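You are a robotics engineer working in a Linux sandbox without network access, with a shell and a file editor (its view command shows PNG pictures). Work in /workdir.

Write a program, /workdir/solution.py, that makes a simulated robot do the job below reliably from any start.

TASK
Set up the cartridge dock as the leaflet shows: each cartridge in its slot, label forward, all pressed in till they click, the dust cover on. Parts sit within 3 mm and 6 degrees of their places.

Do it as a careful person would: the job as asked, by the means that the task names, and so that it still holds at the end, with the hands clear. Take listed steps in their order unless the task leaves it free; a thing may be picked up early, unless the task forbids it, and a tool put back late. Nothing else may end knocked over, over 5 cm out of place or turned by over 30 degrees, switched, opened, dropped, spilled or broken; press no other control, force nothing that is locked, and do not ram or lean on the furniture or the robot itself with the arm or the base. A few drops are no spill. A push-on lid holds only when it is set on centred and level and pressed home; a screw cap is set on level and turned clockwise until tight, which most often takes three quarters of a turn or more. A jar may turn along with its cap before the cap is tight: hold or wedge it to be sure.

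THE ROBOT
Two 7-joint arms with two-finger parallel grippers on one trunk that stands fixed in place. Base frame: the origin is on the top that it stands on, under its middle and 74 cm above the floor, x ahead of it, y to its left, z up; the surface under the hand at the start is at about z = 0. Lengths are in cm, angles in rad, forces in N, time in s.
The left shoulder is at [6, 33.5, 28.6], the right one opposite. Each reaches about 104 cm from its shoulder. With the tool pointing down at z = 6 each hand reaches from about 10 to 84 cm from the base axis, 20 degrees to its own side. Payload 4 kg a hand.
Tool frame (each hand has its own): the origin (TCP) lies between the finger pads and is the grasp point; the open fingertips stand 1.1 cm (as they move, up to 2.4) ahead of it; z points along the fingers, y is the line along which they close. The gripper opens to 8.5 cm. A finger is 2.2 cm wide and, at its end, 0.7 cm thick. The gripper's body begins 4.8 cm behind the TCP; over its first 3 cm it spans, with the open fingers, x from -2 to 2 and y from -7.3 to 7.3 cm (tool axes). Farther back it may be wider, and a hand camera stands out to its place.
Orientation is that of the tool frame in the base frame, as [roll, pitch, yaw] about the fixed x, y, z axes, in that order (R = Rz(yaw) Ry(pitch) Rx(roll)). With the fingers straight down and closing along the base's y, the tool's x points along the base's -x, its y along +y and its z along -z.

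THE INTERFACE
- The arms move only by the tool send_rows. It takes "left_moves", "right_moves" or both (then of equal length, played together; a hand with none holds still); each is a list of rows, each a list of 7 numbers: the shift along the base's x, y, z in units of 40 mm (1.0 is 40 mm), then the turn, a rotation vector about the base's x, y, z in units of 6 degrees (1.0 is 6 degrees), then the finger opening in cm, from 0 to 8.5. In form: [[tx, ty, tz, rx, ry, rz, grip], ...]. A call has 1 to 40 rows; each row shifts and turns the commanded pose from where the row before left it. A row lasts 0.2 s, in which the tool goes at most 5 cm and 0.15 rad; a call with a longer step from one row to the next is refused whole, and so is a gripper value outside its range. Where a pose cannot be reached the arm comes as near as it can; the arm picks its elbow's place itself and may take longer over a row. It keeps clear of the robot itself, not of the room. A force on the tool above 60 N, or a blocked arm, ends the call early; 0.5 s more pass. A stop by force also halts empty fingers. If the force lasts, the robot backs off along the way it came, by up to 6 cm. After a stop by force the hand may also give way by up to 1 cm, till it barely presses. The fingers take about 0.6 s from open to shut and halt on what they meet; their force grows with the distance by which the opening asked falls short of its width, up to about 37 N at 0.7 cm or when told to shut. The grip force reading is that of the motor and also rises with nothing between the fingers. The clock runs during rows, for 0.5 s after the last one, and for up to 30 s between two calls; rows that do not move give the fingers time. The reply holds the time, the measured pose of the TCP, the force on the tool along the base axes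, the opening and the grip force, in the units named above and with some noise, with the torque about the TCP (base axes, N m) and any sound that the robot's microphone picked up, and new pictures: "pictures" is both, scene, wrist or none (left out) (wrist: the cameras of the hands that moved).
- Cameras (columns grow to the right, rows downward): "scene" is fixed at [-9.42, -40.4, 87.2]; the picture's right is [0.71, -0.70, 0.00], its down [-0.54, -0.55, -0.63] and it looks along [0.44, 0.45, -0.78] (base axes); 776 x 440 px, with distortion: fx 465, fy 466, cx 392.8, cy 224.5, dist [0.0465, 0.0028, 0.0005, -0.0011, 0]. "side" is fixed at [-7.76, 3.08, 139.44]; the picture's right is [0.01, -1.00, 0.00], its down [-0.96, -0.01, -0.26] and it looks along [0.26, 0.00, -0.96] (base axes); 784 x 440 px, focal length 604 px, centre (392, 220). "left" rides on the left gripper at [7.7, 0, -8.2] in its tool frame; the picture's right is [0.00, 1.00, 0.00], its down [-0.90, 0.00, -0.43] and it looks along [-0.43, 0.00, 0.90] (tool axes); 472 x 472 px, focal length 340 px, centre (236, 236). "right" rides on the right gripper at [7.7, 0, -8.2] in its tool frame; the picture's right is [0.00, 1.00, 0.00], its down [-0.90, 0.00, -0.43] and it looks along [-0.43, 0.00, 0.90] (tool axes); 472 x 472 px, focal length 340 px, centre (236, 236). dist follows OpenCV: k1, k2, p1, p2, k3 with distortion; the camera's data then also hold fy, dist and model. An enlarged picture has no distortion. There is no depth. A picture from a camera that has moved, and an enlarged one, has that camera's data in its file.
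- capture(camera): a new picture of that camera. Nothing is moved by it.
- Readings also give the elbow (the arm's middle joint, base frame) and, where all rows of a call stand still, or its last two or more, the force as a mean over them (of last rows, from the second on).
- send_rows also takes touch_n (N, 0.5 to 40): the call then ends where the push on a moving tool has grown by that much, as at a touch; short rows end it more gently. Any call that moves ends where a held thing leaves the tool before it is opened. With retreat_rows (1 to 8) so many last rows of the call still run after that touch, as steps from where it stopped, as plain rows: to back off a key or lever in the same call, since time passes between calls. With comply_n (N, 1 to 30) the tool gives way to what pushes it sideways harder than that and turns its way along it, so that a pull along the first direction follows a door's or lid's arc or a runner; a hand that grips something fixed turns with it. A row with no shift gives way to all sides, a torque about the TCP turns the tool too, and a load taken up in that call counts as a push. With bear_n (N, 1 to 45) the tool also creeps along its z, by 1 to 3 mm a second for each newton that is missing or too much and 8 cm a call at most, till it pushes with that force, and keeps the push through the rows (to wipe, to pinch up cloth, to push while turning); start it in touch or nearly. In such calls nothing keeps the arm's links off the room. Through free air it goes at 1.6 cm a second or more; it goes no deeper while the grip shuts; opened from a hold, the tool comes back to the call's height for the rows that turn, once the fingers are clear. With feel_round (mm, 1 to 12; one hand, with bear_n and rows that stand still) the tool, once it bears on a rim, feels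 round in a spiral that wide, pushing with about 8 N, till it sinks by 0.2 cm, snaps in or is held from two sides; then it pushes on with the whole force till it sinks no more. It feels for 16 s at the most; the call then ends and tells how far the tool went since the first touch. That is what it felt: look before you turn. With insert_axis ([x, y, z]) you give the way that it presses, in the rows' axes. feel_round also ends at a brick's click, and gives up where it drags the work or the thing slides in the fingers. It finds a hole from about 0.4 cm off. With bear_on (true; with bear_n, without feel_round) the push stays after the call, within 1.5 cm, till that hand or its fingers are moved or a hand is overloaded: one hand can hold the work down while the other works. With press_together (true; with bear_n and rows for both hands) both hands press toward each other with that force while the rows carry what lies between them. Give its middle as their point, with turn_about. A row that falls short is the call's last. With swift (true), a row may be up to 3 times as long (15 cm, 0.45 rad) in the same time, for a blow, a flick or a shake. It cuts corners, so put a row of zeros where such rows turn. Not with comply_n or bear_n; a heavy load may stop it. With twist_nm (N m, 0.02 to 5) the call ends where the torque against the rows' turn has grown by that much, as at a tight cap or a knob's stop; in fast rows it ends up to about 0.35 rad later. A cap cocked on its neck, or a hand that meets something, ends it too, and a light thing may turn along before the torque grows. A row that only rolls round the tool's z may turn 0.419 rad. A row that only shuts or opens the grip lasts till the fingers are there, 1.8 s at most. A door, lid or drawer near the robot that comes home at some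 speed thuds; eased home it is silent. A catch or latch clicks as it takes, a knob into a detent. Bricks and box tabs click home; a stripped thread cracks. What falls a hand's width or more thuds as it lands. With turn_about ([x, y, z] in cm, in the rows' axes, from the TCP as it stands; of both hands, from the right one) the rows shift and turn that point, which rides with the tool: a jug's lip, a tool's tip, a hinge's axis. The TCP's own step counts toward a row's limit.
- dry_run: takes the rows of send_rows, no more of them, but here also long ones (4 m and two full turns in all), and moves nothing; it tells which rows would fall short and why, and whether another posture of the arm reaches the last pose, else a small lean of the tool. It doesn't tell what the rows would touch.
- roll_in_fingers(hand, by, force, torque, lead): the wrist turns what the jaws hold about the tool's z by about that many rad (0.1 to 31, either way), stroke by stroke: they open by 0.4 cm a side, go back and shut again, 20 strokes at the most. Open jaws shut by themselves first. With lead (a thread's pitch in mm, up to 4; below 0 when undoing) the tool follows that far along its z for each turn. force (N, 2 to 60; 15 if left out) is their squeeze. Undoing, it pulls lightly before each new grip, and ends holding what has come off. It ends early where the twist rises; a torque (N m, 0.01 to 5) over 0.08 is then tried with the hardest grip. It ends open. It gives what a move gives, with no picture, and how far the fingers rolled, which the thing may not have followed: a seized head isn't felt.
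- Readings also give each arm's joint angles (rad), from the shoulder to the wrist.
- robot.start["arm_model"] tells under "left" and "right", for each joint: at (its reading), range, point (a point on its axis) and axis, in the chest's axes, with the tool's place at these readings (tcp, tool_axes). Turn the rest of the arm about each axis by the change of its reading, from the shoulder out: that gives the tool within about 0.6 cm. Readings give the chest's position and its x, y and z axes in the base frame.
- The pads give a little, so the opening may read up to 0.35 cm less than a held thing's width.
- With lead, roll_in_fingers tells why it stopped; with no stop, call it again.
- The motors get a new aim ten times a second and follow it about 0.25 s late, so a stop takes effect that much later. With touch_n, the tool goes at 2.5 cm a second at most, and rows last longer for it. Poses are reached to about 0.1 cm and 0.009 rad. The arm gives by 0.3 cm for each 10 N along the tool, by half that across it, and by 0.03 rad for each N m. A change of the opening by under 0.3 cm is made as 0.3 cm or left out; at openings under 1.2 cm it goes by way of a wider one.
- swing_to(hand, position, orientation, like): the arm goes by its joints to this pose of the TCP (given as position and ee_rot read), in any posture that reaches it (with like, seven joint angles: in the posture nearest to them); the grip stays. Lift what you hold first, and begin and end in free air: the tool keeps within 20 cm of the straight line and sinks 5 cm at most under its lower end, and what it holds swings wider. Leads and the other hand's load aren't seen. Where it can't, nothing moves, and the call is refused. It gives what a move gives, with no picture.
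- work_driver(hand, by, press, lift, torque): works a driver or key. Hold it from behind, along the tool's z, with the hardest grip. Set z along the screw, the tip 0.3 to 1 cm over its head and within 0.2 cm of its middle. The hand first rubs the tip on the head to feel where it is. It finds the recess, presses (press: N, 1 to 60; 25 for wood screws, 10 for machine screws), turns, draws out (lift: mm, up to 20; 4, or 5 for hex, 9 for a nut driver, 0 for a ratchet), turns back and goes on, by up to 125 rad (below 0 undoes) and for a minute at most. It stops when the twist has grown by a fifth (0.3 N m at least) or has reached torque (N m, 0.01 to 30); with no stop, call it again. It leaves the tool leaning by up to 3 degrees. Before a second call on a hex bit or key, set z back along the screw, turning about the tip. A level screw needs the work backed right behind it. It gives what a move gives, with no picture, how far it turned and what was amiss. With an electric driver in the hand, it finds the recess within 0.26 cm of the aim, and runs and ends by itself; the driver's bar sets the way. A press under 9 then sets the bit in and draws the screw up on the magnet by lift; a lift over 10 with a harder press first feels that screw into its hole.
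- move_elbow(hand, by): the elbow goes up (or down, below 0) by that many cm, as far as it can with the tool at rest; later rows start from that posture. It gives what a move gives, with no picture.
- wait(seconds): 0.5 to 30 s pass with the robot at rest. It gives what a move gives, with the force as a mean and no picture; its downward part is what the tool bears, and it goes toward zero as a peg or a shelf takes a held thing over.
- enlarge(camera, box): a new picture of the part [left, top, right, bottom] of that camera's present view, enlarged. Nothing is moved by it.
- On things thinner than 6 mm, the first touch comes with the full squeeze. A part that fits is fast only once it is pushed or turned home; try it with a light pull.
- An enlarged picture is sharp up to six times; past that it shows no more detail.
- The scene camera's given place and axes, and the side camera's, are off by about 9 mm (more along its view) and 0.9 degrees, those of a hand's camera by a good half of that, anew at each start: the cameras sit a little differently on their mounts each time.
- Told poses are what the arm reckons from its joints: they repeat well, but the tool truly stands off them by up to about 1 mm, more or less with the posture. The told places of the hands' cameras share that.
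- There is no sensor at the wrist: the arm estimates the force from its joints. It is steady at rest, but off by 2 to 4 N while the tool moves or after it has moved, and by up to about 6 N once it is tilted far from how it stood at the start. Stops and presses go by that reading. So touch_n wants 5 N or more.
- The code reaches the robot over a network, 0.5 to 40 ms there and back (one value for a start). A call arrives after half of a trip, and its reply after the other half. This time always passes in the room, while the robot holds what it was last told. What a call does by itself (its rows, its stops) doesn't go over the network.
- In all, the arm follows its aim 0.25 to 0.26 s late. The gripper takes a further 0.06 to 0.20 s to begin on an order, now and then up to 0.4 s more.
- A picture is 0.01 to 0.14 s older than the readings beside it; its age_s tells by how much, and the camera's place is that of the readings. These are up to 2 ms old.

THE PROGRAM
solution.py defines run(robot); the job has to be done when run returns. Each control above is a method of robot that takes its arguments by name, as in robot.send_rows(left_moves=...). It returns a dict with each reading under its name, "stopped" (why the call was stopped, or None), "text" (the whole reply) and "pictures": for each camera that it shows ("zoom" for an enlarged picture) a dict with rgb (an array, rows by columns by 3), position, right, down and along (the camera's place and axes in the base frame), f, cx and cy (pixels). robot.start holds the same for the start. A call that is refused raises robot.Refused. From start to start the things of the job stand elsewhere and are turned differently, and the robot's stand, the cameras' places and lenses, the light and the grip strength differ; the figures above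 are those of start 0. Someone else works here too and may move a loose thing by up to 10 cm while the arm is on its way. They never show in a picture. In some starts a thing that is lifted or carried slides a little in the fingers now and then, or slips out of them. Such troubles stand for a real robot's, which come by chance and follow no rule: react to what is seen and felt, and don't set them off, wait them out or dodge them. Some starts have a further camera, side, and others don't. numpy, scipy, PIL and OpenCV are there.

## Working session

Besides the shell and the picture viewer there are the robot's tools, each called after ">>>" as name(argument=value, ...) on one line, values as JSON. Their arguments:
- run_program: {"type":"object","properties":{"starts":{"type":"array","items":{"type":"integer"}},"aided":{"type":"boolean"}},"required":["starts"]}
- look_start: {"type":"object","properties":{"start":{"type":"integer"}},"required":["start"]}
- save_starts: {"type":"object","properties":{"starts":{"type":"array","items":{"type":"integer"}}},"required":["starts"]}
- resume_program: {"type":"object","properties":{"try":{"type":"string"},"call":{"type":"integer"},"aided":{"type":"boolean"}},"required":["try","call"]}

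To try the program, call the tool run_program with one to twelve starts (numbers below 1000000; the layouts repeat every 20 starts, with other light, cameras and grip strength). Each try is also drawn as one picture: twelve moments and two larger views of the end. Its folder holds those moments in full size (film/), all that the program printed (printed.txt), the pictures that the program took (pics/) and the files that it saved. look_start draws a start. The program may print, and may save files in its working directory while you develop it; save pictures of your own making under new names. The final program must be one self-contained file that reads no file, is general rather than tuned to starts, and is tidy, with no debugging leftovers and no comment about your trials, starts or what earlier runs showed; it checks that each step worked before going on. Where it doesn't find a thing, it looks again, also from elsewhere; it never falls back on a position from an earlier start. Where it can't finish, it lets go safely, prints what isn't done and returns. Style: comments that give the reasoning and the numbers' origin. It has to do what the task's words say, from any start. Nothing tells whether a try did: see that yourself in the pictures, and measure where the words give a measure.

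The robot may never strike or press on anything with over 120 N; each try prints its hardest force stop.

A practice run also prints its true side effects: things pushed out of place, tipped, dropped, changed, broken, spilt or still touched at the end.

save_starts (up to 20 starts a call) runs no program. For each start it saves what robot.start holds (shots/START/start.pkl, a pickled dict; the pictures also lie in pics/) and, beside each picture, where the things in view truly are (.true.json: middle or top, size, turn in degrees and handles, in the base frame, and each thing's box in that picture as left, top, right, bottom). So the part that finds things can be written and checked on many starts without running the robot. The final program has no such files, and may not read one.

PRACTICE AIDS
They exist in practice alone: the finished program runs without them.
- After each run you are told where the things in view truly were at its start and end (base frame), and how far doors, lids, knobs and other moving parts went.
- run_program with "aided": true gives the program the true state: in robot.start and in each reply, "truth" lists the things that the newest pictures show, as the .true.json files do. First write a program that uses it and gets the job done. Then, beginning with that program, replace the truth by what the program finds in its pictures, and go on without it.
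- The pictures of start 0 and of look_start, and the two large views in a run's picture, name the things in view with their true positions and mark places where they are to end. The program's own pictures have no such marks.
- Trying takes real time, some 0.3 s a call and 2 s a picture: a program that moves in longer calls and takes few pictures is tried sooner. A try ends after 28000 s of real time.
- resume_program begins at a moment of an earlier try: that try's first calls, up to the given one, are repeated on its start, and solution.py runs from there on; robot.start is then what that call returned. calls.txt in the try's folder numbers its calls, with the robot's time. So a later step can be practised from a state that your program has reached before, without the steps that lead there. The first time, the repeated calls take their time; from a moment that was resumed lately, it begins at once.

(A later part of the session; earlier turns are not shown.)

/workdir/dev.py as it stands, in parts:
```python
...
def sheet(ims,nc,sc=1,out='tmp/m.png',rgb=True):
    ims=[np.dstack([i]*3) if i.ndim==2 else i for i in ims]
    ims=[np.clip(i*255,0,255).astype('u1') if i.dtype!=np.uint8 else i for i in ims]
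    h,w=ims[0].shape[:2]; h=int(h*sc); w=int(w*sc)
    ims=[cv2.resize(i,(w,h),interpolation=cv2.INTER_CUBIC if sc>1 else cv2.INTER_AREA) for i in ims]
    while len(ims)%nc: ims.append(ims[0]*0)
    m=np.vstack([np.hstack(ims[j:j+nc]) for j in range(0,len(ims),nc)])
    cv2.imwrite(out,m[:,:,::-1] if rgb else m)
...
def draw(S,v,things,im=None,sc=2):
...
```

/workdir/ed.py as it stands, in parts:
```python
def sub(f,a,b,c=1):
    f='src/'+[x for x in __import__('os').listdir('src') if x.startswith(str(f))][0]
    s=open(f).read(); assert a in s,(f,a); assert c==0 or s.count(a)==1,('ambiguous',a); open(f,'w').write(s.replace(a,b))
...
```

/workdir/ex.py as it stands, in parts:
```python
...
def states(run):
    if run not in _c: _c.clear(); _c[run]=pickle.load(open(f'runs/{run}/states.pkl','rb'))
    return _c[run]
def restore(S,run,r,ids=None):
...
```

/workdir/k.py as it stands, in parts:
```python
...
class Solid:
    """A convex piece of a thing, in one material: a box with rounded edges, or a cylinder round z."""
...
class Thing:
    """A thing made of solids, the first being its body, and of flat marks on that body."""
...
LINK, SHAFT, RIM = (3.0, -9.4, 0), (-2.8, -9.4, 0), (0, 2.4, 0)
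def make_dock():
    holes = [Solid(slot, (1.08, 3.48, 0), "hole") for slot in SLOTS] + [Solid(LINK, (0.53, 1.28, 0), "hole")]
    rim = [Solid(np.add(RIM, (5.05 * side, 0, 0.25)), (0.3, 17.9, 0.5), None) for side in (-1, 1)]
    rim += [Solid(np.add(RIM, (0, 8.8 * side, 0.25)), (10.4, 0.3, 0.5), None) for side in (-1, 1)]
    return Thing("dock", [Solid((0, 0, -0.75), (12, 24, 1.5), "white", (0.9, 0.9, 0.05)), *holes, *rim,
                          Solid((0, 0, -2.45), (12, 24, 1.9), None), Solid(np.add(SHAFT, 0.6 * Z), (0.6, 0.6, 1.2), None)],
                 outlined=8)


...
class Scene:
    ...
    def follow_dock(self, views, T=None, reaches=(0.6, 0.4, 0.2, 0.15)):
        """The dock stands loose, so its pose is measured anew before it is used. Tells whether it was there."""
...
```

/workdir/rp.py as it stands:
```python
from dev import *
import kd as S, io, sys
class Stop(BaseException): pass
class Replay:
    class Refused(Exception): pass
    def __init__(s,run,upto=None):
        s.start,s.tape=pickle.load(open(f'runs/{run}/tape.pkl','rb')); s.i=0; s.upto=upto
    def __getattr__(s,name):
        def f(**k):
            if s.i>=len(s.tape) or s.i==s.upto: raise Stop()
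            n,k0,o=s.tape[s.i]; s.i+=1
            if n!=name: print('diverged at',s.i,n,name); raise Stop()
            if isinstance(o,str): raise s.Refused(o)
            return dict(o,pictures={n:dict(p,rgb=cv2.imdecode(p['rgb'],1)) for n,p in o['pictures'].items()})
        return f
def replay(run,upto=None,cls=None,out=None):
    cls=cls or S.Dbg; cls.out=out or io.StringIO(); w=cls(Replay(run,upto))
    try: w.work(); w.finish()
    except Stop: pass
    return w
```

```bash
cd /workdir && cat src/80_plans.py; cat dbg.py; cat mk.sh lg.sh
```

```text
# ----------------------------------------------------------------------------- choosing grips
# Costs are in the unit of Mover.effort: about one for each radian that the arm has to swing.
STANDOFF = 8.0      # straight ways in and out are this long; that clears the seated cartridges
PLAY = 1.2          # the fingers open this much wider than a part; half of it where there is no more room
HANDOVER, SET_DOWN = 3.0, 12.0      # what these detours cost


def backed(T, distance):
    """The tool pose T, drawn back along its fingers."""
    return T @ shift(-distance * Z)


def hand_sweep(tools, width, play):
    """The hand's balls on its way in to each of these poses, and closed there."""
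    stages = [(width + play, back) for back in (0, 1.5, 4, STANDOFF)] + [(width, 0)]
    return np.concatenate([place_balls(backed(tools, back), hand_balls(round(opening, 1))) for opening, back in stages], axis=-2)


def hand_gap(tools, width, play, boxes):
    """The least gap between that sweep and the boxes; the fingertips alone rule most poses out."""
    gap = gap_to_boxes(place_balls(tools, hand_balls(round(width + play, 1))[[0, 5, FINGER_BALLS, FINGER_BALLS + 5]]), boxes)
    gap[gap > 0] = gap_to_boxes(hand_sweep(tools[gap > 0], width, play), boxes)
    return gap


def tilt_of(tools):
    return np.degrees(np.arccos(np.clip(-tools[..., 2, 2], -1, 1)))


class Planner(Looker):
    """Chooses by which grips, and with which arms, a part gets from where it is to where it belongs."""

    def resting(self, arm):
        return arm.body(self.rest_posture(arm), 8.5)

    def seating_cost(self, part, pinch, grips, goal):
        """What it costs to press the part home by each of these grips; endless where the hand has no room."""
        goal = self.scene.dock.pose @ goal
        tools, (share, middle) = goal @ grips, pinch.contact(grips)
        cost = tilt_of(tools) / 7.5 + 3 * (1 - share) + 2 * np.linalg.norm(middle[:, :2], axis=1)
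        fair = (tilt_of(tools) < 50) & (share > 0.25)
        boxes = self.scene.near(goal[:3, 3], 16, (part,)) + part.boxes(goal)[1:]
        gap = hand_gap(tools[fair], pinch.width, PLAY, boxes)
        cost[fair] += np.where(gap > 0.15, 5 * np.maximum(0.5 - gap, 0), np.inf)
        cost[~fair] = np.inf
        return cost

    def plan_seating(self, arm, part, pinch, grip, start=None):
        """The best way to the dock with this grip: (cost, goal, posture over the goal) or None."""
        plans = []
        for goal in part.goals:
            cost = self.seating_cost(part, pinch, grip[None], goal)[0]
            tool = self.scene.dock.pose @ goal @ grip
            way = np.isfinite(cost) and self.reach_in(arm, tool, STANDOFF * Z, pinch.width, self.resting(arm.other), start)
            if way:
                plans.append((cost + 0.4 * way[2], goal, way[0]))
        return min(plans, key=lambda plan: plan[0], default=None)

    def seating_grips(self, part):
        """The grips that are good for pressing the part home, the best first: (cost, pinch, grip)."""
        grips = []
        for pinch in part.pinches:
            upright = pinch.grips[tilt_of(pinch.grips) < 35]
            costs = self.seating_cost(part, pinch, upright, part.goals[0])
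            grips += [(cost, pinch, grip) for cost, grip in zip(costs, upright) if np.isfinite(cost)]
        return sorted(grips, key=lambda entry: entry[0])

    @staticmethod
    def second_grips(pinch, grip, wanted):
        """Those of the wanted grips that the other hand can take while this grip holds the part."""
        giver, found = hand_sweep(grip, pinch.width, PLAY), []
        count = len(hand_balls(0))
        holding = np.vstack([giver[:count], giver[-count:]])
        for cost, second, other in wanted:
            if len(found) >= 6 and cost > min(found)[0]:
                break
            if angle_between(grip[:3, 2], other[:3, 2]) > 70:
                taker = hand_sweep(other, second.width, PLAY)
                gap = min(gap_to_balls(taker[:count], holding), 9)
                if gap > 0.25:
                    gap = min(gap_to_balls(taker, holding), gap_to_balls(giver, taker[-count:]))
                if gap > 0.25:
                    found.append((cost + 4 * max(0.8 - gap, 0), len(found), second, other))
        return [(cost, second, other) for cost, _, second, other in sorted(found)]

    def pick_grips(self, part, without):
        """The grips for which there is room round the part, the best first: (cost, pinch, play, grip)."""
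        ground = [TABLE, *self.scene.board.boxes(), *part.boxes()[1:]]
        around = self.scene.near(part.pose[:3, 3], 16, (part, self.scene.board, *without))
        found = []
        for pinch in part.pinches:
            grips = pinch.grips[tilt_of(part.pose @ pinch.grips) < 62]
            grips = grips[hand_gap(part.pose @ grips, pinch.width + 0.4 * (len(part.solids) > 1), PLAY, ground) > 0.17]
            share, middle = pinch.contact(grips)
            base = (pinch.cost + 4 * (1 - share) + 0.5 * np.linalg.norm(middle - part.middle, axis=1)
                    + tilt_of(part.pose @ grips) / 20)
            for play in (PLAY, PLAY / 2):
                gap = hand_gap(part.pose @ grips, pinch.width, play, around)
                cost = base + 5 * np.maximum(0.6 - gap, 0) + 1.5 * (play < PLAY)
                # After a setback the choice is shaken up, so that the same grip is not tried over and over.
                cost += self.random.uniform(0, 0.5 * part.setbacks, len(cost))
                found += [(cost[i], pinch, play, grips[i]) for i in np.flatnonzero(gap > 0.1)]
        return sorted(found, key=lambda entry: entry[0])

    def plan_pick(self, part, without=(), aside=False):
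        """The best way to take a part, counting what follows: (cost, arm, pinch, play, grip, posture) or None."""
        wanted, plans, tried = [] if aside else self.seating_grips(part), [], {}
        for cost, pinch, play, grip in self.pick_grips(part, without):
            if plans and cost + 2 > min(plan[0] for plan in plans):
                break
            # Grips that differ only in where the pads lie are reached alike, so the best three will do.
            kind = (id(pinch), grip[:3, :3].round(2).tobytes())
            ways = tried.setdefault(kind, [0, {}])
            ways[0] += 1
            if ways[0] > 3:
                continue
            tool = part.pose @ grip
            for arm in self.arms:
                if arm not in ways[1]:
                    ways[1][arm] = self.reach_in(arm, tool, -STANDOFF * tool[:3, 2], pinch.width + play, self.resting(arm.other))
            if not any(ways[1].values()):
                continue
            second = self.second_grips(pinch, grip, wanted)
            detour = 0 if aside else HANDOVER + 1 + second[0][0] if second else SET_DOWN
            for arm, way in ways[1].items():
                if way:
                    direct = None if aside else self.plan_seating(arm, part, pinch, grip, way[0])
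                    plans.append((cost + 0.5 * way[2] + min(detour, direct[0] if direct else np.inf), arm, pinch, play, grip))
        return min(plans, key=lambda plan: plan[0], default=None)

    def free_places(self, part, xs, ys):
        """Places on the board or the bare table, with the room round each, the roomiest first."""
        places = np.array([(x, y, 0) for x in xs for y in ys], float)
        off = np.array([self.scene.off_board(place) for place in places])
        places[:, 2] = np.where(off < 0, BOARD_TOP, 0)
        room = gap_to_boxes(np.pad(places + Z, ((0, 0), (0, 1)))[:, None], self.scene.boxes((part, self.scene.board)) + ROOM)
        room = np.minimum(room, np.abs(off) + 1)
        return [(places[i], room[i]) for i in np.argsort(-room)]

    def plan_handover(self, giver):
        """Where and how the hands meet: (cost, pinch, grip, the giver's posture) or None."""
        part, taker, plans = giver.held, giver.other, []
        # They meet low and beside the dock, so that a part that slips out falls on to open ground.
        places = [place + 15 * Z for place, _ in self.free_places(part, (32, 38), range(-20, 21, 4))[:1]]
        places.append(np.array([35, 0, 21]))
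        seconds = self.second_grips(giver.pinch, giver.grip, self.seating_grips(part))
        for (cost, pinch, grip), place in itertools.product(seconds[:6], places):
            onward = self.plan_seating(taker, part, pinch, grip, self.rest_posture(taker))
            if not onward or (plans and cost + place[2] / 3 > min(plan[0] for plan in plans) - 4):
                continue
            # The hands slant down towards each other, each from its own side.
            a, b = giver.grip[:3, 2], grip[:3, 2]
            opposed = angle_between(a, b) > 150
            between = frame(a - b, grip[:3, 0] if opposed else -a - b)
            for yaw, lean in itertools.product((0, -30, 30, -60, 60), range(0, 360, 45) if opposed else (0, -30, 30)):
                T = shift(place) @ turn(Z, yaw + 90 + 90 * giver.side) @ turn(Y, lean) @ np.linalg.inv(between)
                giving, taking = T @ giver.grip, T @ grip
                if min(hand_gap(np.array([giving, taking]), 4, 0, self.obstacles(giver))) < 1.5:
                    continue
                first = self.reach_in(giver, giving, -STANDOFF * giving[:3, 2], giver.gap, self.resting(taker))
                second = first and self.reach_in(taker, taking, -STANDOFF * taking[:3, 2], pinch.width + PLAY,
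                                                 giver.behind_fingers(first[1]), self.rest_posture(taker))
                if second:
                    swings = first[2] + second[2] + np.abs(second[1] - onward[2]).max()
                    plans.append((cost + place[2] / 3 + 0.5 * swings, pinch, grip, first[1]))
        return min(plans, key=lambda plan: plan[0], default=None)

    def plan_set_down(self, arm, away_from=None):
        """A free place and a steady attitude for the held part: (its pose, the posture over it) or None."""
        part = arm.held
        size = np.linalg.norm(part.vertices[:, :2], axis=1).max()
        # A centimetre of room for the next grip is worth 10 cm of way from the middle of this arm's ground.
        options = sorted(self.free_places(part, range(16, 50, 2), range(-48, 49, 2)),
                         key=lambda option: np.linalg.norm(option[0] - (34, 20 * arm.side, 0)) - 10 * min(option[1], size + 4))
        places = [] if away_from is None else [away_from]
        for place, room in options:
            if room > size + 1 and len(places) < 6 and all(np.linalg.norm(place - other) > 10 for other in places):
                places.append(place)
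        places = places if away_from is None else places[1:]
        # The lower its middle, the steadier it lies; upright is worth 1.5 cm, since that may spare a handover.
        faces = [np.eye(4), turn(X, 180), turn(X, 90), turn(X, -90), turn(Y, 90), turn(Y, -90)]
        faces.sort(key=lambda face: (face[2, :3] @ part.middle - part.lowest(face)) - 1.5 * face[2, 2])
        for face, place in itertools.product(faces, places):
            poses = np.array([shift(place - part.lowest(face) * Z) @ turn(Z, yaw) @ face for yaw in range(0, 360, 30)])
            boxes = [TABLE, *self.scene.near(place, 20, (part,))]
            poses = poses[(hand_gap(poses @ arm.grip, arm.pinch.width, PLAY, boxes) > 0.05) & (tilt_of(poses @ arm.grip) < 80)]
            ways = [(T, self.reach_in(arm, T @ arm.grip, STANDOFF * Z, arm.gap, self.resting(arm.other))) for T in poses]
            if ways := [(way[2], T, way[0]) for T, way in ways if way]:
                return min(ways, key=lambda way: way[0])[1:]
        return None


# ---- development only
import pickle, time, traceback
class Tape:
    def __init__(s, robot):
        s.r, s.Refused, s.start, s.tape = robot, robot.Refused, robot.start, []
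    def __getattr__(s, name):
        def f(**k):
            try: o = getattr(s.r, name)(**k)
            except s.Refused as e:
                s.tape.append((name, k, str(e))); raise
            c = dict(o); c['pictures'] = {n: dict(p, rgb=cv2.imencode('.png', p['rgb'])[1]) for n, p in (o.get('pictures') or {}).items()}
            s.tape.append((name, k, c)); return o
        return f
def tkey(p): return {'knob': 'selector knob', 'dock': 'cartridge dock'}.get(p.name, p.name.replace(' cartridge', ' design cartridge') if p.name.endswith(' cartridge') else p.name)
class Dbg(Worker):
    out = None
    def __init__(s, robot):
        s.truth, s.n, s.t, s.depth_, s.f, s.cpu = {}, 0, 0, 0, s.out or open('log.txt', 'w'), time.process_time(); s.maxf = 0
        super().__init__(robot)
    def log(s, *a): print(f'{s.n:4d} {s.t:6.1f} c{time.process_time()-s.cpu:4.0f}', '  ' * s.depth_, *a, file=s.f, flush=True)
    def err(s, p):
        t = s.truth.get(tkey(p))
        if p.pose is None: return 'none'
        if not t or t['n'] < s.n - 1: return f'at {apply(p.pose, getattr(p, "middle", np.zeros(3))).round(1).tolist()}'
        if p.name == 'dock': return f"err {np.round(p.pose[:2, 3] - t['centre'][:2], 2).tolist()} yaw {np.degrees(np.arctan2(p.pose[1,0], p.pose[0,0])):.1f}/{t['yaw']}"
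        yaw = (np.degrees(np.arctan2(p.pose[1, 1], p.pose[0, 1])) - t['yaw'] + 90) % 180 - 90
        return f"true {t['centre']} t{t.get('tilt',0)} err {np.round(apply(p.pose, p.middle) - t['centre'], 2).tolist()} t{angle_between(p.pose[:3, 2], Z) - t.get('tilt',0):.1f} y{0 if p.name == 'knob' else yaw:.1f}"
    def call(s, c, **k):
        try: o = super().call(c, **k)
        except Refusal as e:
            s.n += 1; s.log('REFUSED', str(e)[:160]); raise
        s.n += 1; s.t = o.get('time_s', s.t)
        tr = o.get('truth') or []
        for t in tr['things'] if isinstance(tr, dict) else tr: s.truth[t['name']] = dict(t, n=s.n)
        heard = [l for l in o['text'].splitlines() if l.startswith('heard')]
        if o.get('stopped') or heard: s.log('!!', c, str(o.get('stopped'))[:90], heard, [(a.force.round(0).tolist(), a.gap) for a in s.arms])
        if 'feel_round' in k: s.log('FEEL', [l for l in o['text'].splitlines() if 'first touch' in l])
        if c == 'swing_to':
            a = s.left if k['hand'] == 'left' else s.right
            if np.abs(a.q - k['like']).max() > 0.15: s.log('posture differs', (a.q - k['like']).round(2))
        return o
def _wrap(name):
    def f(s, *a, **k):
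        d = [x.name for x in a if hasattr(x, 'name')]
        part = next((x for x in a if isinstance(x, Part)), None) or next((x.held for x in a if isinstance(x, Arm)), None)
        if name == 'take': d.append(f'w{a[2].width:.1f} play{a[3]} tilt{tilt_of(a[1].pose @ a[4]):.0f} area{a[2].contact(a[4][None])[0][0]:.2f}')
        quiet = name in ('look_at_grip', 'confirm', 'measure_grip', 'let_go')
        g0 = a[0].grip if name == 'measure_grip' else None; e0 = s.err(part) if g0 is not None else ''
        if not quiet: s.log(name, *d)
        s.depth_ += 1
        try: r = getattr(Worker, name)(s, *a, **k)
        except Setback as e:
            s.log('SETBACK in', name, str(e)[:200], s.err(part) if part else ''); raise
        finally: s.depth_ -= 1
        if name in ('locate', 'confirm'): s.log(name, '->', s.err(part))
        if name == 'take': s.log('   gap', a[0].gap, 'force', a[0].force.round(1))
        if name == 'measure_grip': s.log(name, '-> slid', np.round(apart(np.linalg.inv(g0), np.linalg.inv(a[0].grip)), 2), 'same' if g0 is a[0].grip else '', e0, '=>', s.err(part).split('err')[-1])
        if name == 'let_go' and part: s.log(name, 'off dock', np.min([apart(part.pose, s.scene.dock.pose @ g) for g in part.goals], axis=0).round(2))
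        if name == 'get_bearings': s.log('dock', s.err(s.scene.dock), [a.offset.round(2).tolist() for a in s.arms], len(s.scene.holders), 'unfound', [p.name for p in s.scene.parts if p.pose is None], 'leaflet', s.scene.leaflet.pose is not None)
        return r
    setattr(Dbg, name, f)
for _n in 'get_bearings locate take hand_over set_down insert press check_dock confirm measure_grip look_at_grip let_go refind_dock recover survey finish'.split(): _wrap(_n)
_run, _Worker = run, Worker
def run(robot):
    tape = Tape(robot); w = Dbg(tape)
    try:
        try:
            with contextlib.redirect_stdout(w.f): w.work()
        finally: w.finish()
        print('undone', [p.name for p in w.scene.parts if p.seat is None], 'setbacks', [p.setbacks for p in w.scene.parts], 'time', round(w.t), 'cpu', round(time.process_time() - w.cpu))
    except Exception:
        print(traceback.format_exc()[-1200:])
    finally:
        pickle.dump((dict(robot.start, pictures={}), tape.tape), open('tape.pkl', 'wb'))
cat src/*.py > k.py; cat src/*.py dbg.py > solution.py; cp solution.py kd.py; python -c "import kd"
grep -v "confirm ->\|  gap \|FEEL\|REFUSED\|posture differs\|SETBACK in \(take\|insert\|hand_over\)\|  recover$" runs/$1/log.txt | sed 's/stopped in row//; s/send_rows //; s/it sank and bears again, or is held from two sides; the comm[a-z ]*/sank/; s/the force on the tool changed by as much as was asked[a-z; ]*/touch/; s/ cartridge//g' | cut -c1-${2:-200}
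```

```bash
cd /workdir && grep -n -A3 "press \|FEEL" runs/014_start20/log.txt | grep -v "^--" | sed 's/stopped in row//; s/send_rows //' | cut -c1-260 | head -70; cat d1.py ex.py ed.py
```

```text
17: 107  194.3 c  20    press left
18- 108  198.2 c  20      !!  2 (left hand): it sank and bears again, or is held from two sides; the comm ['heard: snap'] [([-0.0, 2.0, 2.0], 1.6), ([2.0, 1.0, 0.0], 8.48)]
19: 108  198.2 c  20      FEEL ['the left tool went since the first touch: [-0.03, 0.02, -0.92]']
20- 110  201.0 c  20      let_go off dock [0.12 0.46]
21- 110  201.0 c  20  locate yellow cartridge
22- 120  215.7 c  21  locate -> true [34.9, -14.0, 1.7] t90 err [0.05, 0.15, 0.03] t0.0 y-0.2
59: 218  396.0 c  80    press left
60- 219  399.9 c  80      !!  2 (left hand): it sank and bears again, or is held from two sides; the comm ['heard: snap'] [([0.0, 2.0, 1.0], 1.6), ([-1.0, 1.0, 1.0], 8.48)]
61: 219  399.9 c  80      FEEL ['the left tool went since the first touch: [0.02, 0.07, -0.88]']
62- 221  403.4 c  80      let_go off dock [0.07 0.51]
63- 221  403.4 c  80  locate green cartridge
64- 231  417.2 c  82  locate -> true [28.4, 23.4, 1.7] t90 err [-0.12, 0.07, 0.1] t-0.9 y0.8
78: 297  546.7 c  89    press left
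79- 298  550.8 c  89      !!  2 (left hand): it sank and bears again, or is held from two sides; the comm ['heard: snap'] [([1.0, 0.0, 1.0], 1.6), ([1.0, 1.0, -0.0], 8.48)]
80: 298  550.8 c  89      FEEL ['the left tool went since the first touch: [0.06, -0.04, -0.91]']
81- 300  554.3 c  89      let_go off dock [0.15 0.82]
82- 300  554.3 c  89  locate red cartridge
83- 310  571.4 c  90  locate -> true [25.2, -20.5, 1.7] t90 err [-0.07, 0.07, -0.04] t0.6 y0.5
106: 372  691.6 c  95    press right
107- 373  695.9 c  95      !!  2 (right hand): it sank and bears again, or is held from two sides; the com ['heard: snap'] [([1.0, 1.0, -1.0], 8.48), ([-1.0, 0.0, 1.0], 1.6)]
108: 373  695.9 c  95      FEEL ['the right tool went since the first touch: [0.0, 0.01, -0.91]']
109- 375  699.0 c  95      let_go off dock [0.06 0.42]
110- 375  699.0 c  95  locate blue cartridge
111- 388  726.9 c  97  locate -> true [12.3, 18.7, 0.8] t90 err [-0.05, 0.01, 0.1] t-0.9 y0.2
124: 437  819.8 c 101    press left
125- 438  823.8 c 101      !!  2 (left hand): it sank and bears again, or is held from two sides; the comm ['heard: snap'] [([2.0, 2.0, 0.0], 1.6), ([0.0, 2.0, -2.0], 8.48)]
126: 438  823.8 c 101      FEEL ['the left tool went since the first touch: [0.02, -0.09, -0.9]']
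127- 440  826.9 c 101      let_go off dock [0.2  0.61]
128- 440  826.9 c 101  locate orange cartridge
129- 450  844.0 c 102  locate -> true [17.3, -1.6, 1.7] t90 err [-0.06, 0.04, 0.08] t-0.1 y0.3
150: 513  955.3 c 109    press left
151- 514  959.3 c 109      !!  2 (left hand): it sank and bears again, or is held from two sides; the comm ['heard: snap'] [([1.0, -0.0, 2.0], 1.6), ([-0.0, 0.0, 1.0], 8.48)]
152: 514  959.3 c 109      FEEL ['the left tool went since the first touch: [-0.02, 0.0, -0.93]']
153- 516  962.8 c 109      let_go off dock [0.14 0.39]
154- 516  962.8 c 109  locate link stick
155- 526  976.9 c 110  locate -> true [22.0, 8.0, 3.2] t0 err [-0.13, 0.01, 0.04] t0.7 y0.9
163: 554 1029.5 c 111    press left
164- 555 1034.3 c 111      !!  2 (left hand): it sank and bears again, or is held from two sides; the comm ['heard: snap'] [([2.0, 2.0, 3.0], 0.88), ([-0.0, 2.0, -1.0], 8.48)]
165: 555 1034.3 c 111      FEEL ['the left tool went since the first touch: [0.01, -0.32, -1.4]']
166- 557 1037.5 c 111      let_go off dock [0.31 0.87]
167- 557 1037.5 c 111  locate knob
168- 567 1059.4 c 112    posture differs [-0.3   0.01 -0.31 -0.01 -0.   -0.   -0.  ]
177: 601 1135.6 c 122    press left
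178- 602 1140.0 c 122      !!  2 (left hand): it sank and bears again, or is held from two sides; the comm ['heard: snap'] [([0.0, 1.0, 3.0], 2.72), ([0.0, -1.0, -2.0], 8.48)]
179: 602 1140.0 c 122      FEEL ['the left tool went since the first touch: [0.05, -0.2, -1.1]']
180- 604 1143.4 c 122      let_go off dock [0.28 0.36]
181- 604 1143.4 c 122  check_dock
182- 614 1157.1 c 123    SETBACK in check_dock the green cartridge is not in its place 
191: 634 1185.2 c 125  press left
192: 635 1202.5 c 125    FEEL ['the left tool went since the first touch: [0.15, 0.09, 0.01]']
193: 635 1202.5 c 125    SETBACK in press the green cartridge did not go home: 0.2 cm proud true [38.3, 5.0, 5.7] t2 err [0.02, -0.1, 0.19] t0.4 y-0.3
194-Setback: the green cartridge did not go home: 0.2 cm proud.
195- 635 1202.5 c 125  recover
196- 637 1206.1 c 125    !! None ['heard: pop'] [([0.0, 1.0, -0.0], 1.6), ([-0.0, -1.0, -2.0], 8.48)]
199: 649 1231.4 c 127    press left
200- 650 1235.3 c 127      !!  2 (left hand): it sank and bears again, or is held from two sides; the comm ['heard: snap'] [([0.0, 2.0, 3.0], 1.6), ([1.0, 1.0, 0.0], 8.48)]
201: 650 1235.3 c 127      FEEL ['the left tool went since the first touch: [-0.02, 0.07, -0.88]']
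202- 652 1238.5 c 127      let_go off dock [0.1 0.3]
203- 652 1238.5 c 127  check_dock
204- 662 1251.7 c 127    SETBACK in check_dock the green cartridge is not in its place 
213: 682 1279.7 c 129  press left
214: 683 1297.0 c 129    FEEL ['the left tool went since the first touch: [0.01, 0.05, -0.02]']
215- 685 1300.5 c 129    let_go off dock [0.05 1.65]
216- 685 1300.5 c 129  check_dock
217- 695 1314.2 c 130    SETBACK in check_dock the green cartridge is not in its place 
226: 717 1350.0 c 132  press right
227: 718 1367.3 c 132    FEEL ['the right tool went since the first touch: [0.11, -0.11, 0.01]']
228: 718 1367.3 c 132    SETBACK in press the green cartridge did not go home: 0.4 cm proud true [38.5, 5.1, 5.7] t2 err [-0.08, 0.21, 0.44] t-0.1 y0.0
229-Setback: the green cartridge did not go home: 0.4 cm proud.
230- 718 1367.3 c 132  recover
from ex import *
import k as S
ims=[]
for run in sys.argv[1:]:
  for r in states(run)['recs']:
    if r['kind']!='dock': continue
    w,V,P=restore(S,run,r); sc=w.scene; T0=sc.dock.pose; t=r['truth']['cartridge dock']
    ok=sc.follow_dock(V); e0,e=T0[:2,3]-t['centre'][:2],sc.dock.pose[:2,3]-t['centre'][:2]
    yaw=lambda T:np.degrees(np.arctan2(T[1,0],T[0,0]))-90-t['yaw']
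    held=[a.held.name[:4] for a in w.arms if a.held]
    print(run[-2:],r['n'],held,len(V),ok,t['centre'][:2],t['yaw'],'old' if t['n']<r['n']-1 else '',e0.round(2),round(yaw(T0),1),'->',e.round(2),round(yaw(sc.dock.pose),1))
    if len(V)==1 and (np.abs(e).max()>.17 or abs(yaw(sc.dock.pose))>.8): ims.append(draw(S,V[0],[(sc.dock,sc.dock.pose)],sc=1))
sheet(ims[:8],4,1)
# replays a run with its own program and stores the state at chosen steps
import sys,importlib.util,io,pickle,copy,resource
from dev import *
import rp
def module(run):
    sp=importlib.util.spec_from_file_location('old',f'runs/{run}/solution.py'); m=importlib.util.module_from_spec(sp); sp.loader.exec_module(m); return m
def rawview(v): return v.raw
def extract(run):
    O=module(run); recs=[]; views=[]
    def state(s,kind,vs,**k):
        sc=s.scene
        recs.append(dict(kind=kind,n=s.n,views=[v.id for v in vs],poses={t.name:t.pose for t in sc.things() if t.name!='holder'},holders=[(h.body.size[:2],h.pose) for h in sc.holders],
            seats={p.name:p.seat for p in sc.parts},truth=copy.deepcopy(s.truth),arms={a.name:dict(offset=a.offset,mount=a.mount,white=a.white,q=a.q,tool=a.tool,gap=a.gap,grip=a.grip,held=a.held and a.held.name,pinch=a.held and a.held.pinches.index(a.pinch)) for a in s.arms},**k))
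    class D(O.Dbg):
        def snap(s,arm):
            v=super().snap(arm); v.id=len(views); p=s.robot.tape[s.robot.i-1][2]['pictures'][arm.name]
            views.append(dict(p,hand=arm.name,n=s.n,q={a.name:a.q for a in s.arms},T={a.name:a.tool for a in s.arms},gap={a.name:a.gap for a in s.arms})); return v
        def measure_grip(s,arm,view):
            state(s,'grip',[view],part=arm.held.name,hand=arm.name,at_dock=sys._getframe(1).f_code.co_name=='look_at_grip'); return super().measure_grip(arm,view)
        def confirm(s,part,view):
            state(s,'confirm',[view]+list(part.views),part=part.name); return super().confirm(part,view)
    D.out=io.StringIO(); w=D(rp.Replay(run)); sc=w.scene
    fd=sc.follow_dock; rv=sc.review
    def follow(vs,*a): state(w,'dock',vs); return fd(vs,*a)
    def review(vs,target=None): state(w,'review',vs,target=target); return rv(vs,target)
    sc.follow_dock=follow; sc.review=review
    import contextlib
    try:
        with contextlib.redirect_stdout(D.out): w.work(); w.finish()
    except rp.Stop: pass
    pickle.dump(dict(start=w.robot.start,recs=recs,views=views),open(f'runs/{run}/states.pkl','wb'))
    print(run,len(recs),w.robot.i,len(w.robot.tape),'MB',resource.getrusage(0).ru_maxrss//1024)
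class Bot:
    class Refused(Exception): pass
    def __init__(s,st): s.start=st
_c={}
def states(run):
    if run not in _c: _c.clear(); _c[run]=pickle.load(open(f'runs/{run}/states.pkl','rb'))
    return _c[run]
def restore(S,run,r,ids=None):
    d=states(run); w=S.Worker(Bot(d['start'])); sc=w.scene; P={p.name:p for p in sc.parts}
    for t in [sc.dock,sc.board,sc.leaflet,*sc.parts]: t.pose=r['poses'].get(t.name)
    for p in sc.parts: p.seat=r['seats'][p.name]
    for size,T in r['holders']: h=S.make_holder(size); h.pose=T; sc.holders.append(h)
    for a in w.arms:
        x=r['arms'][a.name]; a.correct(x['offset']); a.mount,a.white=x['mount'],x['white']
    V=[]
    for i in r['views'] if ids is None else ids:
        v=d['views'][i]
        for a in w.arms: a.q,a.tool,a.gap=v['q'][a.name],v['T'][a.name],v['gap'][a.name]
        V.append(S.View(dict(v,rgb=cv2.imdecode(v['rgb'],1)),w.left if v['hand']=='left' else w.right))
    for a in w.arms:
        x=r['arms'][a.name]; a.q,a.tool,a.gap,a.grip=x['q'],x['tool'],x['gap'],x['grip']
        if x['held']: a.held=P[x['held']]; a.held.arm=a; a.pinch=a.held.pinches[x['pinch']]
    return w,V,P
def tkey(n): return {'knob':'selector knob','dock':'cartridge dock'}.get(n,n.replace(' cartridge',' design cartridge'))
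if __name__=='__main__':
    for run in sys.argv[1:]: extract(run)
def sub(f,a,b,c=1):
    f='src/'+[x for x in __import__('os').listdir('src') if x.startswith(str(f))][0]
    s=open(f).read(); assert a in s,(f,a); assert c==0 or s.count(a)==1,('ambiguous',a); open(f,'w').write(s.replace(a,b))
def between(f,a,b,new):
    f='src/'+[x for x in __import__('os').listdir('src') if x.startswith(str(f))][0]
    s=open(f).read(); i=s.index(a); j=s.index(b,i+1) if b else len(s); open(f,'w').write(s[:i]+new+s[j:])
```

View /workdir/tmp/m.png

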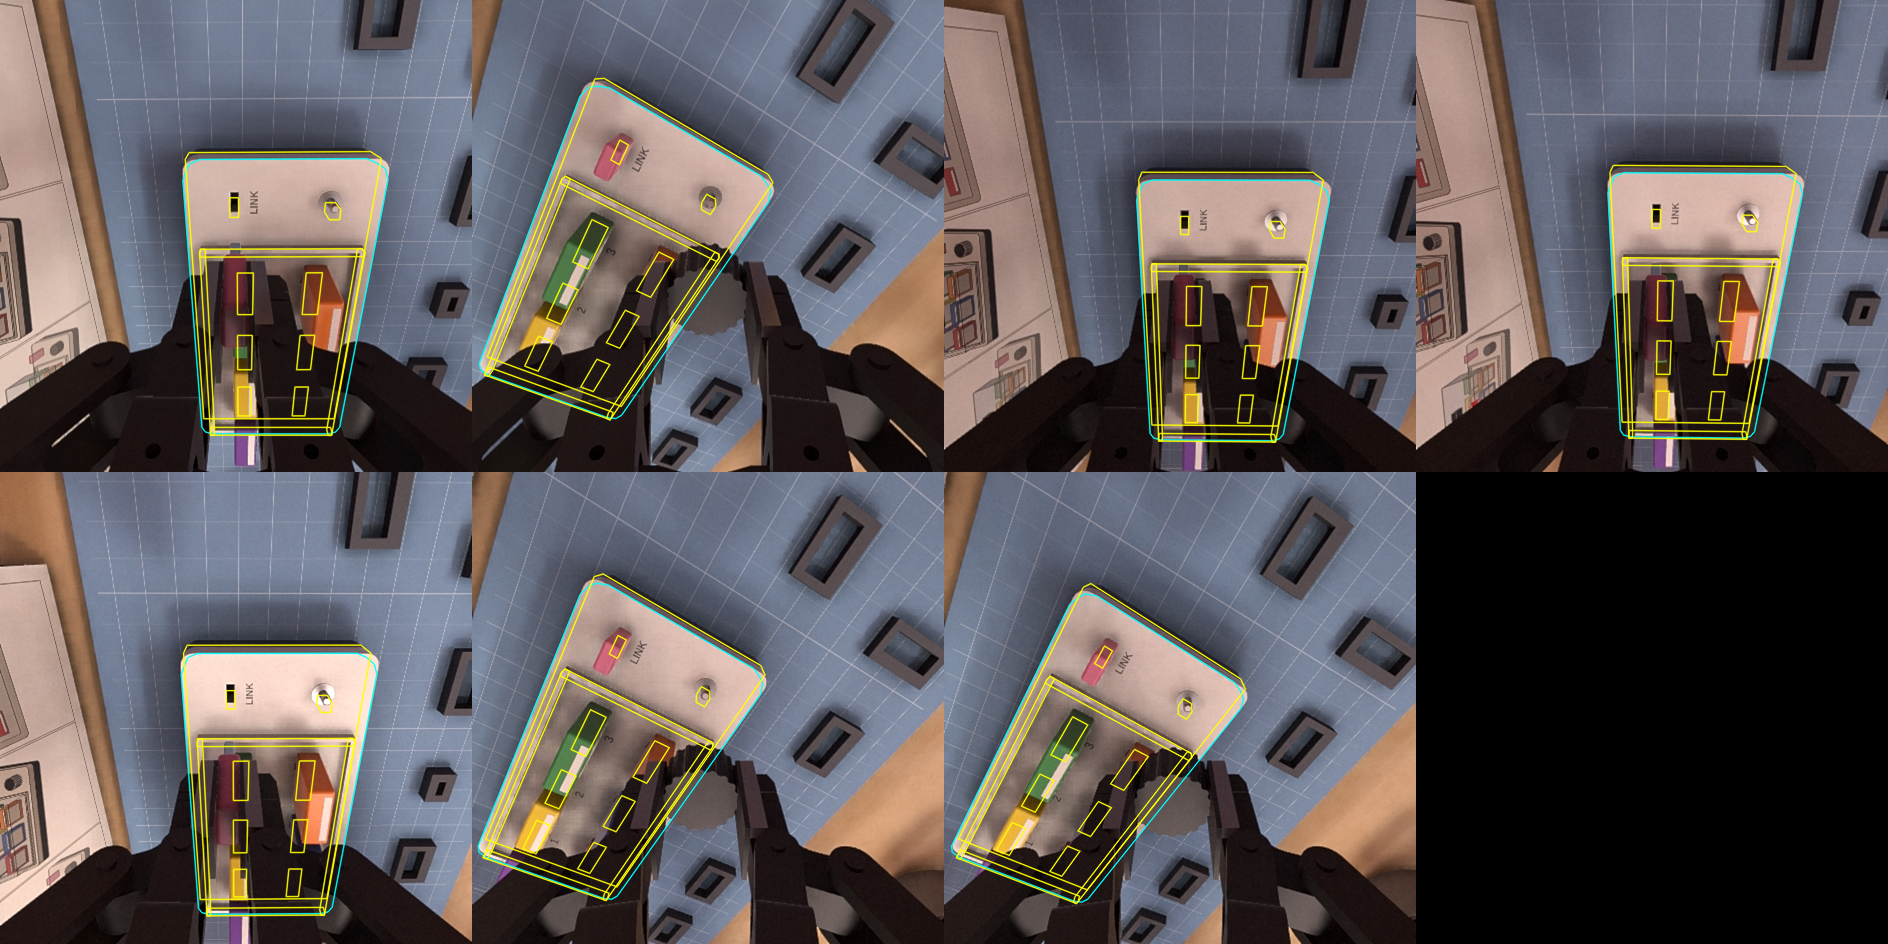

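```bash
cd /workdir && python - <<'E'
from ed import *
sub(45,'''    return Thing("dock", [Solid((0, 0, -0.75), (12, 24, 1.5), "white", (0.9, 0.9, 0.05)), *holes, *rim,
                          Solid((0, 0, -2.45), (12, 24, 1.9), None), Solid(np.add(SHAFT, 0.6 * Z), (0.6, 0.6, 1.2), None)],
                 outlined=8)''','''    # Only the deck's top face is outlined: its sides lie in the shade and are not white.
    return Thing("dock", [Solid((0, 0, -0.05), (12, 24, 0.1), "white", (0.9, 0.9, 0.05)), *holes, *rim,
                          Solid((0, 0, -1.75), (11.4, 23.4, 3.3), None), Solid(np.add(SHAFT, 0.6 * Z), (0.6, 0.6, 1.2), None)],
                 outlined=8)''')
E
sh mk.sh; python d1.py 014_start20 014_start22 014_start24 | cut -c1-130; cat mkscenes.py
```

```text
20 104 ['purp'] 1 True [36.0, 8.0] -90.0  [-0.08  0.06] 0.2 -> [-0.08  0.05] 0.1
20 215 ['yell'] 1 True [36.0, 8.0] -90.0  [-0.08  0.05] 0.1 -> [-0.09  0.03] 0.2
20 294 ['gree'] 1 True [36.0, 8.0] -90.0  [-0.09  0.03] 0.2 -> [-0.08  0.06] 0.2
20 369 ['red '] 1 True [36.0, 8.0] -90.0  [-0.08  0.06] 0.2 -> [-0.12  0.12] 0.2
20 434 ['blue'] 1 True [36.0, 8.0] -90.0  [-0.12  0.12] 0.2 -> [-0.11  0.05] 0.2
20 510 ['oran'] 1 True [36.0, 8.0] -90.0  [-0.11  0.05] 0.2 -> [-0.15  0.01] 0.1
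20 551 ['link'] 1 True [36.0, 8.0] -90.0  [-0.15  0.01] 0.1 -> [-0.11  0.03] 0.1
20 598 ['knob'] 1 True [36.0, 8.0] -90.0  [-0.12  0.36] 0.2 -> [-0.12  0.05] 0.1
20 614 [] 3 True [36.0, 8.0] -90.0  [-0.12  0.29] 0.1 -> [-0.14  0.04] 0.1
20 646 ['gree'] 1 True [36.2, 8.2] -89.0  [-0.35 -0.16] -0.9 -> [-0.11 -0.03] 0.4
20 662 [] 3 True [36.2, 8.2] -89.0  [-0.11 -0.03] 0.4 -> [-0.1  -0.02] 0.4
20 695 [] 3 True [36.1, 8.1] -89.0  [-0.02  0.07] 0.4 -> [-0.14  0.05] 0.0
20 729 ['gree'] 1 True [36.3, 7.4] -90.0  [-0.36  0.75] 1.0 -> [-0.07 -0.06] -0.1
20 746 [] 3 True [36.3, 7.4] -90.0  [-0.07 -0.06] -0.1 -> [-0.07 -0.02] -0.0
20 784 ['dust'] 1 True [36.3, 7.4] -90.0  [-0.08 -0.02] -0.0 -> [-0.04 -0.02] -0.1
20 800 [] 3 True [36.3, 7.4] -90.0  [-0.04 -0.02] -0.1 -> [-0.06 -0.02] -0.0
22 109 ['purp'] 1 True [36.0, 8.0] -90.0  [0.01 0.  ] 0.0 -> [0.   0.26] 0.0
22 191 ['yell'] 1 True [36.0, 8.0] -90.0  [0.   0.03] 0.0 -> [0.06 0.02] 0.0
22 284 ['gree'] 1 True [36.0, 8.0] -90.0  [0.06 0.02] 0.0 -> [ 0.01 -0.01] 0.0
22 380 ['red '] 1 True [36.0, 8.0] -90.0  [ 0.01 -0.01] 0.0 -> [0.01 0.03] 0.0
22 428 ['blue'] 1 True [36.0, 8.0] -90.0  [0.01 0.03] 0.0 -> [-0.01  0.05] 0.0
22 483 ['oran'] 1 True [36.0, 8.0] -90.0  [-0.01  0.05] 0.0 -> [ 0.03 -0.  ] 0.0
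22 527 ['link'] 1 True [36.0, 8.0] -90.0  [ 0.03 -0.  ] 0.0 -> [0.05 0.01] 0.0
22 548 ['link'] 1 True [36.0, 8.0] -90.0  [0.05 0.42] 0.0 -> [0.04 0.01] 0.0
24 104 ['purp'] 1 True [36.0, -2.0] -90.0  [-0.01  0.02] 0.1 -> [0.02 0.01] 0.2
24 156 ['yell'] 1 True [36.0, -2.0] -90.0  [0.02 0.01] 0.2 -> [ 0.01 -0.01] 0.1
24 252 ['gree'] 1 True [36.0, -2.0] -90.0  [ 0.01 -0.01] 0.1 -> [-0.01 -0.  ] 0.2
24 312 ['red '] 1 True [36.0, -2.0] -90.0  [-0.01 -0.  ] 0.2 -> [0.01 0.02] 0.1
24 352 ['blue'] 1 True [36.0, -2.0] -90.0  [0.01 0.02] 0.1 -> [-0.  0.] 0.1
24 463 ['oran'] 1 True [36.0, -2.0] -90.0  [-0.  0.] 0.1 -> [0. 0.] 0.1
24 510 ['link'] 1 True [36.0, -2.0] -90.0  [0. 0.] 0.1 -> [-0.04 -0.01] 0.3
24 559 ['knob'] 1 True [36.0, -2.0] -90.0  [-0.04  0.42] 0.3 -> [-0.02 -0.02] 0.2
24 579 ['knob'] 1 True [35.5, -1.8] -93.0  [0.48 0.09] 3.2 -> [ 0.02 -0.01] 0.4
24 596 [] 3 True [35.5, -1.8] -93.0  [0.03 0.32] 0.4 -> [0.06 0.  ] 0.3
24 632 ['purp'] 1 True [35.7, -1.5] -93.0  [-0.18 -0.29] 0.3 -> [ 0.01 -0.04] 0.2
24 649 [] 3 True [35.7, -1.5] -93.0  [ 0.01 -0.04] 0.2 -> [-0.02  0.01] 0.2
24 683 [] 3 True [35.7, -1.5] -93.0  [-0.02  0.01] 0.2 -> [-0.01  0.02] 0.2
24 727 ['dust'] 1 True [35.7, -1.5] -93.0  [-0.04  0.02] 0.2 -> [-0.02  0.04] 0.2
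24 743 [] 3 True [35.7, -1.5] -93.0  [-0.02  0.04] 0.2 -> [0.01 0.01] 0.1
from dev import *
import k as S,time,sys
from c2 import setup
from c5 import key,errs,rep
for s in map(int,sys.argv[1:]):
    V,arms,T,sc,cv=setup(s); t0=time.time(); sc.review(cv); a=rep(sc.parts,T,.4); t1=time.time()
    for p in sc.parts:
        vs=[v for k,v in V.items() if k.startswith('insp_'+key(p))]
        if vs: sc.review(vs,np.array(T[key(p)]['centre']))
    print(s,len(sc.holders),a[0],rep(sc.parts,T),round(t1-t0),round(time.time()-t1),flush=True)
    for p in sc.parts:
        e=errs(p,T); t=T[key(p)]
        if e is None or np.abs(e[:3]).max()>.4:
            p.pose=S.shift(t['centre'])@S.turn(S.Z,t['yaw']+90)@S.turn(S.Y,-t['tilt'])@S.shift(-p.middle)
    pickle.dump(dict(poses={t.name:t.pose for t in sc.things() if t.name!='holder'},holders=[(h.body.size[:2],h.pose) for h in sc.holders]),open(f'tmp/scene{s%20}.pkl','wb'))
```

```bash
cd /workdir && cat > d2.py <<'E'
from ex import *
import k as S
run='014_start22'
r=[r for r in states(run)['recs'] if r['kind']=='dock'][0]
w,V,P=restore(S,run,r); sc=w.scene; sc.follow_dock(V)
im=draw(S,V[0],[(sc.dock,sc.dock.pose)],sc=2)
sheet([im,cv2.resize(V[0].rgb,None,fx=2,fy=2)],2,1)
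E
python d2.py; cat dev.py
```

```text
import pickle,json,glob,cv2,numpy as np
from scipy.spatial.transform import Rotation as Rot
np.set_printoptions(precision=3,suppress=True,linewidth=170)
def load(s): return pickle.load(open(f'shots/{s}/start.pkl','rb'))
def truth(s):
    T={}
    for f in glob.glob(f'shots/{s}/pics/*.true.json'):
        for t in json.load(open(f))['things']: T[t['name'].replace(' design cartridge','')]=t
    return T
def ray(p,uv):
    K=np.array([[p['f'],0,p['cx']],[0,p.get('fy',p['f']),p['cy']],[0,0,1]])
    x=cv2.undistortPoints(np.array([[uv]],float),K,np.array(p.get('dist',np.zeros(5)),float))[0,0]
    return x[0]*p['right']+x[1]*p['down']+p['along']
def hit(p,uv,val,ax=2):
    d=ray(p,uv); return p['position']+d*(val-p['position'][ax])/d[ax]
def fk(m,q):
    R=np.eye(3); t=np.zeros(3); P=[]
    for a,pt,q0,qi in zip(m['axis'],m['point'],m['at'],q):
        pt=np.array(pt); P.append(R@pt+t)
        r=Rot.from_rotvec(np.array(a)/np.linalg.norm(a)*(qi-q0)).as_matrix()
        t=R@(pt-r@pt)+t; R=R@r
    P.append(R@np.array(m['tcp'])+t)
    return np.array(P)+[0,0,28.59],R@np.array(m['tool_axes']).T
def data(s):
    d=pickle.load(open(sorted(glob.glob(f'runs/*_start{s}/data.pkl'))[0],'rb'))
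    for v in d['views']: v['rgb']=cv2.imdecode(v['rgb'],1)
    return d
def sheet(ims,nc,sc=1,out='tmp/m.png',rgb=True):
    ims=[np.dstack([i]*3) if i.ndim==2 else i for i in ims]
    ims=[np.clip(i*255,0,255).astype('u1') if i.dtype!=np.uint8 else i for i in ims]
    h,w=ims[0].shape[:2]; h=int(h*sc); w=int(w*sc)
    ims=[cv2.resize(i,(w,h),interpolation=cv2.INTER_CUBIC if sc>1 else cv2.INTER_AREA) for i in ims]
    while len(ims)%nc: ims.append(ims[0]*0)
    m=np.vstack([np.hstack(ims[j:j+nc]) for j in range(0,len(ims),nc)])
    cv2.imwrite(out,m[:,:,::-1] if rgb else m)
def views(s,S,d=None):
    d=d or data(s); arms={n:S.Arm(n,d['start']) for n in('left','right')}; arms['left'].other,arms['right'].other=arms['right'],arms['left']
    V={}
    for a in arms.values(): a.white=np.array([228.,203,193])
    for v in d['views']:
        for n,a in arms.items(): a.q,a.tool,a.gap=v['q'][n],v['T'][n],v['gap'][n]
        V[v['name']]=S.View(v,arms[v['hand']]); V[v['name']].name=v['name']
    return V,arms,d['truth']
def draw(S,v,things,im=None,sc=2):
    im=cv2.resize(np.ascontiguousarray(v.rgb),None,fx=sc,fy=sc,interpolation=cv2.INTER_CUBIC) if im is None else im
    for t,T in things:
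        if T is None: continue
        for s in list(t.solids)+list(t.marks):
            P=S.apply(T,s.vertices)
            if v.depth(P).min()<1.5: continue
            h=cv2.convexHull((((v.project(P)+.5)*sc-.5)*8).astype('i4'))
            cv2.polylines(im,[h],True,(0,255,255) if s is t.body else (255,255,0),1,cv2.LINE_AA,3)
    return im
def crop(S,v,things,c,half=6,n=300):
    u=v.project(np.array(c)[None])[0]; r=half*v.f/v.depth(np.array(c)); sc=n/2/r
    im=draw(S,v,things,sc=sc); return cv2.getRectSubPix(im,(n,n),tuple(map(float,(u+.5)*sc)))
```

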